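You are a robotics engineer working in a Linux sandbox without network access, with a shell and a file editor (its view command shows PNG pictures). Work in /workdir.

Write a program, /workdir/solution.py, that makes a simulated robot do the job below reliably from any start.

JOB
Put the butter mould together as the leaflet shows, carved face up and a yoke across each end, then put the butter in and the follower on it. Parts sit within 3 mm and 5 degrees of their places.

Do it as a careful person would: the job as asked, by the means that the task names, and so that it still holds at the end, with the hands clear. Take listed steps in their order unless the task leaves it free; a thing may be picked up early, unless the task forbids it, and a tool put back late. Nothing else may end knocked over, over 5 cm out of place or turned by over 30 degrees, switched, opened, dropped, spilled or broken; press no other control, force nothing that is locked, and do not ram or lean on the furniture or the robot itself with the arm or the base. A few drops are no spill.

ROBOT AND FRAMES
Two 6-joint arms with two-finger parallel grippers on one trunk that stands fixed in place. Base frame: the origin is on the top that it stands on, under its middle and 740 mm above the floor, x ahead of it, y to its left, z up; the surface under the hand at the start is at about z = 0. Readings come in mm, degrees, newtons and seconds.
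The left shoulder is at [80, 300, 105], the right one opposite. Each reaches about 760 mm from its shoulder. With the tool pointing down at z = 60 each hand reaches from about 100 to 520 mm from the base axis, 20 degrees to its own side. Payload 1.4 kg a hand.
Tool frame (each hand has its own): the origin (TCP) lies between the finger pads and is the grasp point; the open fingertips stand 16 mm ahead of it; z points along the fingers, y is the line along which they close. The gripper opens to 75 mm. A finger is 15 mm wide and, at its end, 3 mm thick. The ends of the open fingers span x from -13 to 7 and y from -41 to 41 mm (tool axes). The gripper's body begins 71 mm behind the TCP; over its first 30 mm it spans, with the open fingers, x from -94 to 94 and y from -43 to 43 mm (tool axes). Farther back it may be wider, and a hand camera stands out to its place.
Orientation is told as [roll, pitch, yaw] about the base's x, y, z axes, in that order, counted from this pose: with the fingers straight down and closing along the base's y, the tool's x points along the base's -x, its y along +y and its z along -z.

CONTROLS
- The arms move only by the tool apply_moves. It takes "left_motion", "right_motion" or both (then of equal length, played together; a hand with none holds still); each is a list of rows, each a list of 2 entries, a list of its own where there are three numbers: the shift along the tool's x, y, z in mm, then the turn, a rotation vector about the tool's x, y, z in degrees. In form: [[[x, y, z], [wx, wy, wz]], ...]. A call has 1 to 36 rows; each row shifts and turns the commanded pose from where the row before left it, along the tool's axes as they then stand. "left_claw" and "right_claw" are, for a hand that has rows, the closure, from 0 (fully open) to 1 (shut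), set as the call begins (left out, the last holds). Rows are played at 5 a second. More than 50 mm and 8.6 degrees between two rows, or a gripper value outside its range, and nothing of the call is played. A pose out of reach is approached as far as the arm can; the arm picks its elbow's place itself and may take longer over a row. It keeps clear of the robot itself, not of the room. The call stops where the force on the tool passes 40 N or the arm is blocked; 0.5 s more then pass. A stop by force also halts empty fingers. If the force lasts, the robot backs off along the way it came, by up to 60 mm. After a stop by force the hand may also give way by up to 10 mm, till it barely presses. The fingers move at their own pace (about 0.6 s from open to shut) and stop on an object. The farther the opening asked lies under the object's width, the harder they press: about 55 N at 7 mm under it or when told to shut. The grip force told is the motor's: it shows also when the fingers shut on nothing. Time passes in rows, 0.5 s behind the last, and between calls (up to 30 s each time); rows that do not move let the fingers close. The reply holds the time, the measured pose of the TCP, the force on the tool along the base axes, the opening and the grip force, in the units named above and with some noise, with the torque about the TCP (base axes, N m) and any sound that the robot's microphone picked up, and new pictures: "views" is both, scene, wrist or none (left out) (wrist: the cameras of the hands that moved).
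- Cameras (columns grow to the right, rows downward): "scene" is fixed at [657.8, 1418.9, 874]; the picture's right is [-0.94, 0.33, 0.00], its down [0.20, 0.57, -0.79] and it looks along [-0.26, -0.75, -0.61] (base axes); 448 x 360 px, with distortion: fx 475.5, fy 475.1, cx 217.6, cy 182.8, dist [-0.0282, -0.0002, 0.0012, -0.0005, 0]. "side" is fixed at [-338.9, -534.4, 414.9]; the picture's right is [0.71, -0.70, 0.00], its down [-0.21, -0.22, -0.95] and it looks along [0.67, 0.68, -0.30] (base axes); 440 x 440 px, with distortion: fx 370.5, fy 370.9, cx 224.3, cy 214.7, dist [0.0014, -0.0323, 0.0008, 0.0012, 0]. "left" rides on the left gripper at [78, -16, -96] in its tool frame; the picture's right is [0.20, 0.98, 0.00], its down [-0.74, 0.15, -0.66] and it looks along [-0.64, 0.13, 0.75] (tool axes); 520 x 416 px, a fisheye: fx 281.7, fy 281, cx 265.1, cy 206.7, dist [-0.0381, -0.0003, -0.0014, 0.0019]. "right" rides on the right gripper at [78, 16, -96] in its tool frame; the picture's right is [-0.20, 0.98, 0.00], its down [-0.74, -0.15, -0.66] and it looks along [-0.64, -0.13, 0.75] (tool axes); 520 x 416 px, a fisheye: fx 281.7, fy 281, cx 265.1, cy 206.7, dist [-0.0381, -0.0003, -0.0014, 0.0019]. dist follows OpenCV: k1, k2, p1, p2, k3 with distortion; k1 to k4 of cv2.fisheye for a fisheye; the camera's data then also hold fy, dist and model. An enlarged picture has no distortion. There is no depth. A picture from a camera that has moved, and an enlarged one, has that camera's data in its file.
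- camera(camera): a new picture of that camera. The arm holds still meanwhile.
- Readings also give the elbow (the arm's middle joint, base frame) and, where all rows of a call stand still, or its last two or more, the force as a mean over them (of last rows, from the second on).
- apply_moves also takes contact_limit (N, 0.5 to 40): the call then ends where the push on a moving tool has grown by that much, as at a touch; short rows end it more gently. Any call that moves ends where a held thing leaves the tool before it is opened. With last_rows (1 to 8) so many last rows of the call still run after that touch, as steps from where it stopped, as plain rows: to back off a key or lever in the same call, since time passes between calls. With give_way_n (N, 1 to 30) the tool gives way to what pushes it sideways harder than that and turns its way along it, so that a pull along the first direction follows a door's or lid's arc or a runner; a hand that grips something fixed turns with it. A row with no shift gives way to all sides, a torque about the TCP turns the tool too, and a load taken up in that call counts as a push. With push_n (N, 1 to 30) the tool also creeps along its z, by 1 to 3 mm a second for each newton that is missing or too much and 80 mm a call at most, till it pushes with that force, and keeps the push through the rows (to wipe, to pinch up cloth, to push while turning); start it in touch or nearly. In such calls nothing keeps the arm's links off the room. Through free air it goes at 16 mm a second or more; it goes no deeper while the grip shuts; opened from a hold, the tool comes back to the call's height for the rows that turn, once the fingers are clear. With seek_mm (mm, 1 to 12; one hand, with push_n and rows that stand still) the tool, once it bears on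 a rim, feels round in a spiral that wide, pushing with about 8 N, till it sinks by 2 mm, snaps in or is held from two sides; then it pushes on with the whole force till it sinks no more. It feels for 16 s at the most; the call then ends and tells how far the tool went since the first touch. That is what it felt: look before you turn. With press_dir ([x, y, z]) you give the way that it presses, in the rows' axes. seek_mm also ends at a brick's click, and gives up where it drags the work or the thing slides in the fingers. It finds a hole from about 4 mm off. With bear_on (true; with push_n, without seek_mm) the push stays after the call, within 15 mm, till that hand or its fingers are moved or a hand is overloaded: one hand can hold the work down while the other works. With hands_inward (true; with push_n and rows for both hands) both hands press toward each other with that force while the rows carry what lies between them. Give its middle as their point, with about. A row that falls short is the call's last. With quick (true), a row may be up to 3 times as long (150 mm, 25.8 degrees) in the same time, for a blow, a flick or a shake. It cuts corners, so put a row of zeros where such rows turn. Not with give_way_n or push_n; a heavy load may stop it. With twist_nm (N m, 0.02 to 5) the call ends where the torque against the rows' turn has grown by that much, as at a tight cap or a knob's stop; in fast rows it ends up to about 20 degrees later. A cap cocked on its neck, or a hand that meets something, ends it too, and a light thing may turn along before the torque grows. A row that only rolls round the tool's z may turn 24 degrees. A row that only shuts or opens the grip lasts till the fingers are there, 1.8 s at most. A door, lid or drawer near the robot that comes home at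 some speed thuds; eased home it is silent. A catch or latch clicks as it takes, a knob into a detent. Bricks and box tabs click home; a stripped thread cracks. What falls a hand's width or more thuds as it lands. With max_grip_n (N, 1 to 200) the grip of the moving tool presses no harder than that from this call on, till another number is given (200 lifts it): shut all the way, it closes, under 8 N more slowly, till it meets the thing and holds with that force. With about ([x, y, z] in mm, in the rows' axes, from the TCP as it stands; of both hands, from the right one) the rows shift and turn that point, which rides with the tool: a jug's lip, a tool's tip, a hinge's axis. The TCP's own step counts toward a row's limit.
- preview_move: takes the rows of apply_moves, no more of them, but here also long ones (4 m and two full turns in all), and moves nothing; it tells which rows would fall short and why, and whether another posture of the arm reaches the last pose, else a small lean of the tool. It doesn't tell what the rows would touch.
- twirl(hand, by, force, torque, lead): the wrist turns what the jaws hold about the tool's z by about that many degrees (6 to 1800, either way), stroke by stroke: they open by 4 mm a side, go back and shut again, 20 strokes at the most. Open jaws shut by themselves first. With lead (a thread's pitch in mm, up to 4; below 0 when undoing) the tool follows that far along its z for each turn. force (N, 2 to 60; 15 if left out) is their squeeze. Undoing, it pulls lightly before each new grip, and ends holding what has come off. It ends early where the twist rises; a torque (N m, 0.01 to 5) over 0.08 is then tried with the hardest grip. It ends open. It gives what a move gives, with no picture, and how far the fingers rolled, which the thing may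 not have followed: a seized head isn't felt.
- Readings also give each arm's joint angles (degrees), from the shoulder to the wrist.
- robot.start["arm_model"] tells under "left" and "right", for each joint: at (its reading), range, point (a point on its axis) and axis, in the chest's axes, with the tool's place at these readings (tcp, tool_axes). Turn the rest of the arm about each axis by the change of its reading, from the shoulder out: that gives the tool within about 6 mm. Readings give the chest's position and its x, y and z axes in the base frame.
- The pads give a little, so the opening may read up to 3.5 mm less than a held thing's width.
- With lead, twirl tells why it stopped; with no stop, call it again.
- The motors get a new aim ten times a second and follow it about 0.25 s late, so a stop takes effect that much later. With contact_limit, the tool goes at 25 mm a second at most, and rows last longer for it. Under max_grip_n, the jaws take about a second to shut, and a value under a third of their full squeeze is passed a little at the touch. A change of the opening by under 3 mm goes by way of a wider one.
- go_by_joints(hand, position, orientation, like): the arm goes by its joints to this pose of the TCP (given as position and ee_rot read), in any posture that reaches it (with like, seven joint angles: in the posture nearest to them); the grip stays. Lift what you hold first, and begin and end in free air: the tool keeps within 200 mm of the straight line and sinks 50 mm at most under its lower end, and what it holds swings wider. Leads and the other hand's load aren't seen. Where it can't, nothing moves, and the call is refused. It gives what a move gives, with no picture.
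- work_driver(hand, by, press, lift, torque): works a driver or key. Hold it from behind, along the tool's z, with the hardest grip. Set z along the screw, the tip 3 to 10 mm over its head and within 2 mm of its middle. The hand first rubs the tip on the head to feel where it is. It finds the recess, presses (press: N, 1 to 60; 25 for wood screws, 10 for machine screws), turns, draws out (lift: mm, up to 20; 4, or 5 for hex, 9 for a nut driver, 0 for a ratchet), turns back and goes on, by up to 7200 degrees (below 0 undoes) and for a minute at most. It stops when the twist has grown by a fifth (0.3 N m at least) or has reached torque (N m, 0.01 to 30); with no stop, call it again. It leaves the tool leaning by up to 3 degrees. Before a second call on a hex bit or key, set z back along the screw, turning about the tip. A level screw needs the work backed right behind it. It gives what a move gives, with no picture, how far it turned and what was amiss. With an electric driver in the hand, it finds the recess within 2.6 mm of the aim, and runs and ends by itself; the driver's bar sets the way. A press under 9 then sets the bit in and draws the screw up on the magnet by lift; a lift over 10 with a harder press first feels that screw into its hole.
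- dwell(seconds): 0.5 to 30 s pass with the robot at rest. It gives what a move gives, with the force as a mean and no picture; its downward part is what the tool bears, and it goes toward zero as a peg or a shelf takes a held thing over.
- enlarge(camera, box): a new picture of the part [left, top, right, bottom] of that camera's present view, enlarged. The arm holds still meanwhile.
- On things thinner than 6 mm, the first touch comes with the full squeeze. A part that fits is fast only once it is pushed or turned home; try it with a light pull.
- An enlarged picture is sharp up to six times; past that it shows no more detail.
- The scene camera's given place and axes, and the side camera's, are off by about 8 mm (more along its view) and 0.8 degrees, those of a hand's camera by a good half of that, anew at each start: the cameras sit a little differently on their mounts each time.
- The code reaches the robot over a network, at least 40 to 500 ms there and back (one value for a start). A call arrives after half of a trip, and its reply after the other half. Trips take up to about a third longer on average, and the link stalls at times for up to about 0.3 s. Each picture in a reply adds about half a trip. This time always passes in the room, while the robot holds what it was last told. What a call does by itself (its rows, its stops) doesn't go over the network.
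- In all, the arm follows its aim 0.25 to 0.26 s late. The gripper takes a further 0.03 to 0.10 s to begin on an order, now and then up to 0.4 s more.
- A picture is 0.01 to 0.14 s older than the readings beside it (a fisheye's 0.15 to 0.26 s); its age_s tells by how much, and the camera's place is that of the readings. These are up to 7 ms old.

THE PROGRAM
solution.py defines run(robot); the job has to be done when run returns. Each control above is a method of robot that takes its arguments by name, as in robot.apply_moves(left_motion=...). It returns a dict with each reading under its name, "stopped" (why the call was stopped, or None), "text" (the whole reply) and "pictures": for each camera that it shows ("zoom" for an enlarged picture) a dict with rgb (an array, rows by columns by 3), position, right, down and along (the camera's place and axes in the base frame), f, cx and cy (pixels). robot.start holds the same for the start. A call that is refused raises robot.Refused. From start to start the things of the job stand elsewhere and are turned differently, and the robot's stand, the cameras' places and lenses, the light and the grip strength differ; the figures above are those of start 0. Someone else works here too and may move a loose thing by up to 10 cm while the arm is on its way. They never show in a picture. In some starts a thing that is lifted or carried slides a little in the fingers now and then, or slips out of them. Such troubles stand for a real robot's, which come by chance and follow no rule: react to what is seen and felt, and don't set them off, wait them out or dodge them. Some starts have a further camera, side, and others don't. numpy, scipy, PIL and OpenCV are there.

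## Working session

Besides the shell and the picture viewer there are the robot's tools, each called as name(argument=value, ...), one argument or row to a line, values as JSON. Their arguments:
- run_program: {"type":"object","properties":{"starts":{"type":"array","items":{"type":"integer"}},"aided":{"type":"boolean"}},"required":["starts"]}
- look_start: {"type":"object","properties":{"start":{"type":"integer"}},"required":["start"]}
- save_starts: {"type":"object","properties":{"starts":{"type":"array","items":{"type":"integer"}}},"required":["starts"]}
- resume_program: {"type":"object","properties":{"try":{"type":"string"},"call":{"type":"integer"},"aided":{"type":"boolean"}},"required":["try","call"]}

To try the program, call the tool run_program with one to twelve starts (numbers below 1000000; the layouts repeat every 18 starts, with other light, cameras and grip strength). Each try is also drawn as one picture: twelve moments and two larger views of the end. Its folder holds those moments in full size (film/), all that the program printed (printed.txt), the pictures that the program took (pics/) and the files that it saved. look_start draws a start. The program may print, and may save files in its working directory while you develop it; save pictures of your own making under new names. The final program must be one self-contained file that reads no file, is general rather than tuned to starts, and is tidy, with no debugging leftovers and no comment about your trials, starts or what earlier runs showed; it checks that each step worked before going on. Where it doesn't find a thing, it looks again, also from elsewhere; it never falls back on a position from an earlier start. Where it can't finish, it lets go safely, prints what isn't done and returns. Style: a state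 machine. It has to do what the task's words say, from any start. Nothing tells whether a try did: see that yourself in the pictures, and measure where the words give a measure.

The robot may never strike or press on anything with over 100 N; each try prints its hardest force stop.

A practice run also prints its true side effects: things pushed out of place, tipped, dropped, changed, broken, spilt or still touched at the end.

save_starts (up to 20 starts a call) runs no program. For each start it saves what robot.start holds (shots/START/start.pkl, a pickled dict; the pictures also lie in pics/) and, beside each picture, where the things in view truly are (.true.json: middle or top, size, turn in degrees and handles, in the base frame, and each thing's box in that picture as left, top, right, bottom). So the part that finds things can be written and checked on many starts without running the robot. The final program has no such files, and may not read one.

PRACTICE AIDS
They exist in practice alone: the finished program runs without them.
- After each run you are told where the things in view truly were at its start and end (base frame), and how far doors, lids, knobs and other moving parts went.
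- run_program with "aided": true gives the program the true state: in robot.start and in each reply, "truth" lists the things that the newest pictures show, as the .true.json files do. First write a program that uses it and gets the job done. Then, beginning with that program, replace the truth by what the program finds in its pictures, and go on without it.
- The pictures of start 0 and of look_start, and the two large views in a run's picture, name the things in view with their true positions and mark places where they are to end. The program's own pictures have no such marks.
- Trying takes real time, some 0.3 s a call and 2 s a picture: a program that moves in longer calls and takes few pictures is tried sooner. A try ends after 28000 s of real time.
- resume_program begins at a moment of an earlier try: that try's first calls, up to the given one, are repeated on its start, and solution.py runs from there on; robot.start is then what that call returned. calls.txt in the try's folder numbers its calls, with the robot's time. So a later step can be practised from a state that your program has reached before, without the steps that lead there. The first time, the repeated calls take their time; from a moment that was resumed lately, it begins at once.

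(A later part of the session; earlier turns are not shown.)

View /tmp/show.png

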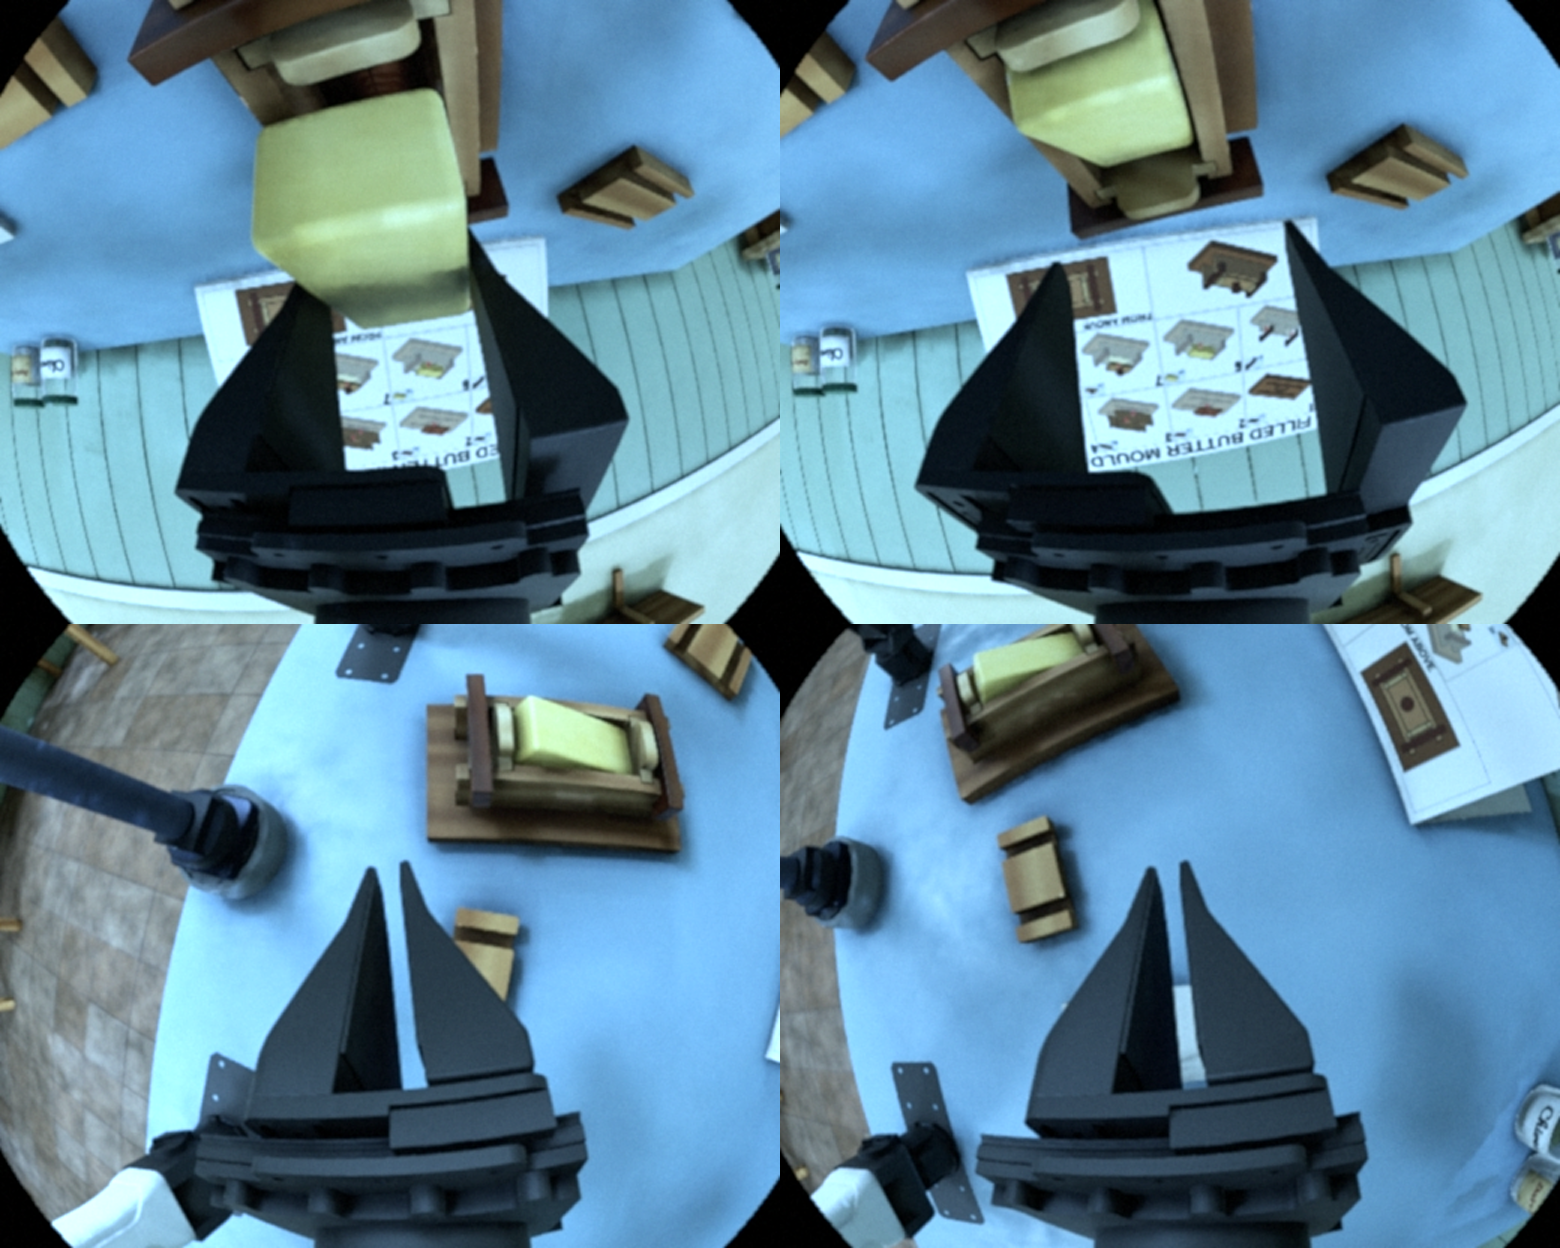

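```bash
cd /workdir; cp -r src /tmp/src_v15; sed -n 1,40p src/d_vision2.py; cat dev/scen.py; cat dev/watch.py
```

```text
# ---------------------------------------------------------------- finding a part that lies anyhow

class Clues:
    """What one picture shows beyond the known solids: patches that are warm or hide their creases, and edges by direction."""

    WAYS = np.array([(np.cos(a), np.sin(a)) for a in np.arange(8) * np.pi / 8], np.float32)

    def __init__(self, picture, camera, solids):
        self.picture, self.lens, self.camera, self.view = picture, picture.lens, camera, inverse(camera)
        self.solids = [(shape, self.view @ T) for shape, T in solids]
        depth, clear = self.lens.depth(self.solids, 2), picture.clear > 2
        self.depth = np.float32(clear * cv2.dilate(np.minimum(depth, 2000), np.ones((5, 5))))
        creases = [picture.creases_in_view(*solid, self.solids, 4000) for solid in self.solids]
        self.edges, expected, missed = [], 0, 0
        for c, s in self.WAYS:
            known = np.zeros(depth.shape, np.float32)
            for pixels, normals, *_ in creases:
                known.flat[self._index(pixels[np.abs(normals @ (c, s)) > 0.85])] = 1
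            across, along = (np.linalg.norm(a * picture.slopes[0] + b * picture.slopes[1], axis=2) for a, b in ((c, s), (-s, c)))
            contrast = np.maximum(across - 1.5 * along, 0) / (picture.image.mean(2) + 30)
            edges = contrast ** 2 / (contrast ** 2 + 0.045 ** 2)
            self.edges.append(edges * (1 - 0.7 * cv2.dilate(known, np.ones((7, 7)))))
            expected, missed = expected + known, missed + known * (cv2.dilate(edges, np.ones((3, 3))) < 0.2)
        hidden = cv2.GaussianBlur(np.float32(2 * missed - 0.8 * expected), (0, 0), 4) / (cv2.GaussianBlur(expected, (0, 0), 4) + 0.04)
        warm = np.where(picture.pale, -1, np.clip(picture.warmth / 0.05 + 0.3, -1, 1)) * clear
        self.warm = np.float32(np.where(cv2.dilate(np.uint8(depth < np.inf), np.ones((7, 7))), np.minimum(warm, hidden.clip(-0.2)), warm))

    def _index(self, pixels):
        """Where the pixels lie in a flattened layer."""
        column, row = (np.clip(pixels[..., i] + 0.5, 0, self.lens.size[i] - 1).astype(np.int32) for i in (0, 1))
        return row * self.lens.size[0] + column

    def _carry(self, poses, vectors, shift=1):
        T = np.float32(self.view @ poses)
        return np.float32(vectors) @ T[:, :3, :3].transpose(0, 2, 1) + shift * T[:, None, :3, 3]

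    def warm_at(self, points):
        return self.warm.ravel()[self._index(self.lens.project(apply(self.view, points)))]

# ---- lets parts go on purpose: TESTS gives the chance and the share of tipped drops for each kind
TESTS={'print block':(1,1),'side board':(1,0)}; UPTO=2; ONCE=True
del LEAFLET_ORDER[UPTO:]
_carry=Job.carry; _seen=set(); _R=None
def _dropping(self):
    global _R
    arm,part,scene=self.plan.arm,self.plan.part,self.scene
    if _R is None: _R=np.random.default_rng(int(self.robot.start['pictures']['left']['rgb'].sum()))
    key=part.kind if ONCE else part; chance,tipped=TESTS.get(part.kind.name,(0,0))
    if key in _seen or self.plan.seat is None: return _carry(self)
    _seen.add(key)
    if _R.random()>=chance: return _carry(self)
    self.use(arm)
    if _R.random()<tipped:
        spot=next(self.planner.free_spots(part)); n=20000; load=arm.load()
        parts=poses_from(Rotation.random(n,random_state=1).as_matrix(),np.zeros(3),spot[:3,3]+_R.uniform((-30,-30,110),(30,30,200),(n,3)))
        tools=parts@inverse(part.local); q,room=arm.solve(tools); low=(tools[:,2,:3]@load[::7].T+tools[:,2,3:]).min(1)
        for i in np.argsort(np.maximum(parts[:,2,2],-.6)+2*np.abs(tools[:,2,1])+9*(tools[:,2,2]>-.1)+low/300+9*(room<5)+9*(low<112))[:30]:
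            way=self.planner.body_gap(arm,q[i],load)>15 and scene.table.gap(apply(tools[i],load))>10 and self.planner.way(arm,q[i],load)
            if way: break
        arm.travel(way); _say('DROP tipped',part.kind.name,part.pose()[:3,3],'%.0f'%tilt_of(part.pose())); arm.play([arm.command]*3,opening=75)
        raise Setback('let go on purpose')
    way=self.planner.way(arm,self.planner.aloft(arm,arm.solve(Fitting(scene,self.plan).waiting())[0],arm.load()),arm.load())
    poses=arm.steps([arm.kinematics.solve(arm.command)[0],*way],40); k=min(len(poses)-1,int(_R.integers(4,len(poses)+1)))
    arm.play(poses[:k]); _say('DROP',part.kind.name,part.pose()[:3,3]); arm.play(poses[k:k+3],opening=min(75,part.kind.width+12))
    raise Setback('let go on purpose')
Job.carry=_dropping
_gr=Planner.grips
def _grips(kind):
    G,C=_gr(kind)
    if kind not in _seen and TESTS.get(kind.name,(0,0))[1]==1: C=C+12*(np.abs(G[:,2,2])>.8)
    return G,C
Planner.grips=staticmethod(_grips)
_ff2=Scene.find_fallen
def _few(self,part):
    if len(self.snapshots)>6: raise KeyboardInterrupt
    return _ff2(self,part)
Scene.find_fallen=_few
_ch=Job.choose
def _choose(self):
    if self.setbacks>8 or (UPTO==2 and any(t.kind is SIDE and t.seat is not None and t in _was for t in self.scene.things)): return State.FINISH
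    r=_ch(self); _was.update(t for t in self.scene.things if t.fallen); return r
_was=set(); Job.choose=_choose

# ---- development only: watchdog and call log
def _guard(robot, body, limit):
    import threading, ctypes, pickle, time, traceback
    tid = threading.get_ident()
    def fire():
        ctypes.pythonapi.PyThreadState_SetAsyncExc(ctypes.c_ulong(tid), ctypes.py_object(KeyboardInterrupt))
    timers = [threading.Timer(limit + 5 * k, fire) for k in range(4)]
    for t in timers:
        t.daemon = True
        t.start()
    log = [('start', {}, robot.start)]
    class Spy:
        start = robot.start
        Refused = robot.Refused
        def __getattr__(self, name):
            def f(**k):
                r = getattr(robot, name)(**k)
                log.append((name, k, r))
                return r
            return f
    t0 = time.time(); c0 = time.process_time()
    try:
        body(Spy())
    except KeyboardInterrupt:
        print('WATCHDOG'); traceback.print_exc()
    finally:
        for t in timers:
            t.cancel()
        pickle.dump(log, open('log.pkl', 'wb'))
        print('real %.0f s cpu %.0f s calls %d pics %d' % (time.time() - t0, time.process_time() - c0, len(log), sum(len(l[2].get('pictures') or {}) for l in log)))
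```

```bash
cd /workdir; sed -n 40,184p src/d_vision2.py; cat src/c_kinematics.py
```

```text
        return self.warm.ravel()[self._index(self.lens.project(apply(self.view, points)))]

    def rate(self, poses, creases, inner, blur):
        """How well a part's creases and inner points suit the picture in each pose, allowing for so many pixels."""
        size = 2 * int(blur) + 1
        edges = np.stack([cv2.GaussianBlur(cv2.dilate(layer, np.ones((size, size))), (0, 0), 0.7 * blur) for layer in self.edges])
        points, tangents, outward = (self._carry(poses, creases[:, i], i == 0) for i in range(3))
        distance, pixels, sideways = np.linalg.norm(points, axis=2), self.lens.project(points), unit(np.cross(points, tangents))
        normals = sideways[..., :2] - points[..., :2] * (sideways[..., 2] / (distance + points[..., 2]))[..., None]
        lean, facing = np.einsum("ijk,ijk->ij", sideways, outward), np.einsum("ijk,ijk->ij", points, outward) < 0
        step, outline = normals * (np.sign(lean) * (2.5 + blur))[..., None], np.abs(lean) > 0.7
        here, beside, within = (self._index(pixels + share * step) for share in (0, 1, -0.6))
        way = np.rint(np.arctan2(normals[..., 1], normals[..., 0]) * 8 / np.pi).astype(np.int32) % 8
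        warm = self.warm.ravel()
        patch = np.where(outline, 0.5 * (warm[within] - np.maximum(warm[beside], 0)), 0.15 * warm[here])
        shown = (outline | facing) & (distance < self.depth.ravel()[here] + 3)
        area = warm[self._index(self.lens.project(self._carry(poses, inner)))].mean(1)
        return ((edges.reshape(8, -1)[way, here] - 0.3 + patch) * shown).mean(1) + 0.25 * area

    def judge(self, kind, T):
        """A close fit near the pose, the share of the creases in view, and by how much they and a knob speak for it."""
        fit = self.picture.fit(kind.shape, self.view @ T, spread(2.5, 2.5), self.solids)
        if fit is None:
            return None, 0, 0
        shown = len(self.picture.creases_in_view(kind.shape, fit.pose, self.solids, 4000)[0]) / len(kind.shape.points)
        return fit, shown, shown * (2 * fit.quality - 1) + 0.3 * self.picture.knob(kind, fit.pose)


def poses_from(rotations, pivot, shifts):
    """Poses that turn about the pivot and then shift."""
    poses = np.tile(np.eye(4), (len(rotations), 1, 1))
    poses[:, :3, :3], poses[:, :3, 3] = rotations, pivot - rotations @ pivot + shifts
    return poses


def lowest(shape, poses):
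    return (poses[:, 2, :3] @ shape.corners.T + poses[:, 2, 3:]).min(1)


class Relief:
    """How high the known solids stand over the table around a place."""

    CELL, HALF = 2, 200

    def __init__(self, solids, place):
        self.corner, eye = np.float32(place[:2] - self.CELL * self.HALF), np.append(place[:2], 20000)
        self.cells = box(*(start + self.CELL * np.arange(2 * self.HALF) for start in self.corner), (0,))
        rays = unit(self.cells - eye)
        depth = first_hits([(shape, pose(-eye) @ T) for shape, T in solids], rays)[0]
        heights = np.float32(np.maximum(eye[2] + depth * rays[:, 2], 0)).reshape(2 * self.HALF, -1)
        self.heights = cv2.erode(heights, np.ones((3, 3))).ravel()

    def gaps(self, poses, points):
        """How high each point is above what lies under it, in each pose."""
        poses = np.float32(poses)
        x, y, z = (poses[:, :3, :3] @ np.float32(points.T) + poses[:, :3, 3:]).transpose(1, 0, 2)
        row, column = (np.clip((at - start) / self.CELL + 0.5, 0, 2 * self.HALF - 1).astype(np.int32) for at, start in zip((x, y), self.corner))
        return z - self.heights[row * 2 * self.HALF + column]

    def tumble(self, shape, poses):
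        """Lowers the shape from each pose and lets it tip about what it touches, its middle staying over the same spot."""
        points, half = shape.hull_points, (shape.high - shape.low) / 2
        best, least = poses.copy(), np.full(len(poses), np.inf)
        for step in (14, 12, 10, 8, 6, 5, 4, 3, 2, 1.5, 1, 0.7, 0):
            gaps = self.gaps(poses, points)
            poses[:, 2, 3] -= gaps.min(1)
            height = poses[:, 2, :3] @ shape.middle + poses[:, 2, 3]
            best[height < least], least = poses[height < least], np.minimum(least, height)
            lever = np.cross(points[gaps.argmin(1)] - shape.middle, poses[:, 2, :3])
            spin = lever / (half @ half - half ** 2)
            spin *= step / (np.sqrt((spin * lever).sum(1, keepdims=True)) + 0.1)
            poses = poses @ poses_from(rot(spin), shape.middle, 0)
        return best


def turned_over(shape, poses):
    """Each pose, and the same with the shape turned by half about each of its axes."""
    return (poses[:, None] @ poses_from(rot(np.pi * np.array([0 * X, X, Y, Z])), shape.points.mean(0), 0)).reshape(-1, 4, 4)


def distinct(shape, poses, apart, most):
    """The first of the poses in which the shape's box stands so many mm from where it does in the others."""
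    corners = np.float32(poses[:, :3, :3] @ box(*zip(shape.low, shape.high)).T + poses[:, :3, 3:]).transpose(0, 2, 1)
    left, chosen = np.arange(len(poses)), []
    while len(left) and len(chosen) < most:
        chosen.append(left[0])
        left = left[np.linalg.norm(corners[left, :, None] - corners[left[0]], axis=3).min(2).mean(1) > apart]
    return poses[chosen]


def inner_points(shape):
    points = RANDOM.uniform(shape.low, shape.high, (600, 3))
    return points[shape.distance(points) < -2]


def guess_poses(kind, views, relief, last, reach, back):
    """Poses in which a part that fell from the last one suits all the views, the best first: many are drawn, the better varied."""
    shape, count = kind.shape, 20000
    half, inner = (shape.high - shape.low) / 2, inner_points(shape)
    points = relief.cells + np.outer(relief.heights + half.min(), Z)
    warm, distance = np.array([view.warm_at(points) for view in views]), np.linalg.norm(points[:, :2] - last[:2, 3], axis=1)
    weights = (warm.min(0) > -0.5) * (points[:, 0] < back) * (1 + 6 * warm.mean(0).clip(0)) / (1 + (distance / reach) ** 4) + 1e-12
    spots = relief.cells[RANDOM.choice(len(weights), count, p=weights / weights.sum())]
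    faces = rot(np.pi / 2 * np.array([0 * X, 2 * X, X, -X, Y, -Y]))
    odds = 1 / half[[2, 2, 1, 1, 0, 0]] ** 2 + np.eye(6)[0] / half.min() ** 2 / 2
    headings = yaw_of(last) * DEG + RANDOM.normal(0, 1, count) * RANDOM.choice((0.3, 3), count) + np.pi * RANDOM.integers(2, size=count)
    turns = rot(np.outer(headings, Z)) @ faces[RANDOM.choice(6, count, p=odds / odds.sum())]
    poses = relief.tumble(shape, poses_from(turns, shape.middle, spots - shape.middle))
    for blur, count, kept in ((6, 40, 75), (5, 50, 50), (4, 60, 30), (3, 80, 20), (2, 100, 12), (1.5, 120, 8), (1, 160, 6)):
        creases, middles = shape.creases[RANDOM.permutation(len(shape.creases))[:count]], poses[:, :3, :3] @ shape.middle + poses[:, :3, 3]
        score = sum(view.rate(poses, creases, inner[:count // 2], blur) for view in views)
        score -= 0.02 * np.abs(relief.gaps(poses, shape.hull_points).min(1)).clip(1 + blur / 2, 12)
        score -= 0.06 * np.linalg.norm(middles[:, :2] - last[:2, 3], axis=1) / reach + 0.05 * (middles[:, 0] - back).clip(0)
        ranked = poses[np.argsort(-score)[:3300]]
        varied = distinct(shape, ranked, 20, kept)
        best = np.vstack([varied, distinct(shape, ranked, 4 + blur, kept)])
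        poses = np.repeat(turned_over(shape, best), 400 // kept, axis=0)
        jitter = RANDOM.normal(0, 0.6 * blur, (len(poses), 6)) * RANDOM.random((len(poses), 1)) ** 0.5
        poses = np.vstack([best, poses @ poses_from(rot(jitter[:, 3:] / np.sqrt(half @ half - half ** 2)), shape.middle, jitter[:, :3])])
    return varied


def locate(kind, views, last, reach, back, hints, least):
    """A pose for a fallen part of this kind that the views bear out with the least quality, and its fit in each; or None."""
    shape, relief = kind.shape, Relief([(shape, views[0].camera @ T) for shape, T in views[0].solids], last[:3, 3])

    def plausible(T):
        points = apply(T, shape.hull_points)
        room = min(points[:, 2].min(), gap_to(views[0].solids, apply(views[0].view, points)))
        hues = [hue for warm, hue in (view.picture.colour(shape, view.view @ T, view.solids) for view in views) if warm > 0.7]
        return -10 < room < 16 and len(hues) > 1 and kind.hues[0] - 0.05 < np.median(hues) < kind.hues[1] + 0.05

    def verdict(T):
        fits, shown, support = zip(*(view.judge(kind, T) for view in views))
        quality = sum(share * fit.quality for share, fit in zip(shown, fits) if fit) / (sum(shown) + 0.05)
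        rating = sum(view.rate(T[None], shape.creases, inner_points(shape), 3)[0] for view in views)
        return sum(support) + 0.5 * rating, quality * (sum(share > 0.15 for share in shown) > 1), T, fits

    verdicts = [verdict(T) for T in [*guess_poses(kind, views, relief, last, reach, back), *hints] if plausible(T)]
    for _, _, T, _ in sorted(verdicts, key=lambda entry: -entry[1])[:2]:
        verdicts += map(verdict, filter(plausible, turned_over(shape, T[None])[1:] if not kind.reversible else []))
    _, _, T, fits = max((entry for entry in verdicts if entry[1] > least), key=lambda entry: entry[0], default=[None] * 4)
    if fits and kind.reversible and T[2, 2] < 0:
        _, _, T, fits = verdict(turned_over(shape, T[None])[1])
    return fits and (T, fits)


# ---------------------------------------------------------------- kinematics

DOWN = np.diag([-1.0, 1.0, -1.0])      # the tool's axes at roll = pitch = yaw = 0
JOINTS = [0, 1, 3, 4, 5, 6]            # the six of the seven listed joints that move


def tool_reading(reply, hand):
    angles = Rotation.from_euler("xyz", reply[hand + "_ee_rot"], degrees=True)
    return pose(reply[hand + "_position"], angles.as_matrix() @ DOWN)


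class Kinematics:
    """One arm: a swivel, three parallel pitch joints, a wrist joint across them and a roll. Angles in degrees."""

    def __init__(self, start, hand):
        model = start["arm_model"][hand]
        at, self.limits, axis = (np.array(model[key], float)[JOINTS] for key in ("at", "range", "axis"))
        point = np.array(model["point"])[JOINTS] + start["chest position"]
        outward = np.cross(axis[1], Z)
        self.signs = np.sign([axis[0, 2], axis[4] @ outward, axis[5, 2]])
        self.foot = np.r_[point[0, :2], point[1, 2]]
        self.shoulder = (point[1] - point[0]) @ outward
        self.upper, self.fore = np.linalg.norm(point[2:4] - point[1:3], axis=1)
        forearm = point[3] - point[2]
        self.crook = at[1] + at[2] - np.arctan2(forearm @ outward, forearm[2]) / DEG
        wrist = point[4] + axis[4] * ((point[5] - point[4]) @ axis[4])
        self.neck = np.linalg.norm(wrist - point[3])
        self.reach = np.array(model["tool_axes"]) @ (np.add(model["tcp"], start["chest position"]) - wrist)

    def chain(self, q):
        """The tool's pose, a point on each joint's axis, and the axes."""
        swivel = rot(Z * self.signs[0] * q[0] * DEG)
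        links = [swivel @ rot(Y * a * DEG) for a in (q[1], q[1] + q[2] - self.crook, q[1] + q[2] + q[3] - 180)]
        across = links[2] @ rot(X * self.signs[1] * (q[4] - 90) * DEG)
        R = across @ rot(Z * self.signs[2] * q[5] * DEG) @ DOWN
        steps = [self.foot, swivel[:, 0] * self.shoulder, links[0][:, 2] * self.upper, links[1][:, 2] * self.fore,
                 links[2][:, 2] * -self.neck, np.zeros(3)]
        points = np.cumsum(steps, axis=0)
        axes = [Z * self.signs[0], *[swivel[:, 1]] * 3, links[2][:, 0] * self.signs[1], across[:, 2] * self.signs[2]]
        return pose(points[5] + R @ self.reach, R), points, np.array(axes)

    def tool(self, q):
        return self.chain(q)[0]

    def jacobian(self, q):
        """The tool's twist for a degree of each joint."""
        T, points, axes = self.chain(q)
        return adjoint(inverse(T)) @ np.vstack([np.cross(points, axes).T, axes.T]) * DEG

    def solve(self, T, offsets=0):
        """Joint angles, less the offsets, for one pose or an array of them, and the degrees left to the nearest limit."""
        R = T[..., :3, :3]
        wrist = T[..., :3, 3] - R @ self.reach - self.foot
        swivel = np.arctan2(wrist[..., 1], wrist[..., 0])
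        c, s = np.cos(swivel)[..., None], np.sin(swivel)[..., None]
        M = R @ DOWN
        first, second = c * M[..., 0, :] + s * M[..., 1, :], c * M[..., 1, :] - s * M[..., 0, :]
        pitch = np.arctan2(first[..., 2], M[..., 2, 2])
        across = -np.arcsin(np.clip(second[..., 2], -1, 1))
        roll = np.arctan2(second[..., 0], second[..., 1])
        out = np.hypot(wrist[..., 0], wrist[..., 1]) - self.shoulder + self.neck * np.sin(pitch)
        up = wrist[..., 2] + self.neck * np.cos(pitch)
        cosine = (out ** 2 + up ** 2 - self.upper ** 2 - self.fore ** 2) / (2 * self.upper * self.fore)
        bend = np.arccos(np.clip(cosine, -1, 1))
        lift = np.arctan2(out, up) - np.arctan2(self.fore * np.sin(bend), self.upper + self.fore * np.cos(bend))
        elbow = bend / DEG + self.crook
        q = np.stack([self.signs[0] * swivel / DEG, lift / DEG, elbow, 180 + (pitch - lift) / DEG - elbow,
                      90 + self.signs[1] * across / DEG, self.signs[2] * roll / DEG], axis=-1) - offsets
        room = np.minimum(q - self.limits[:, 0], self.limits[:, 1] - q).min(-1)
        stretch = np.where(cosine < 1, (bend / DEG - 15) / 2, -100 * cosine)
        return q, np.minimum(room, stretch)
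```

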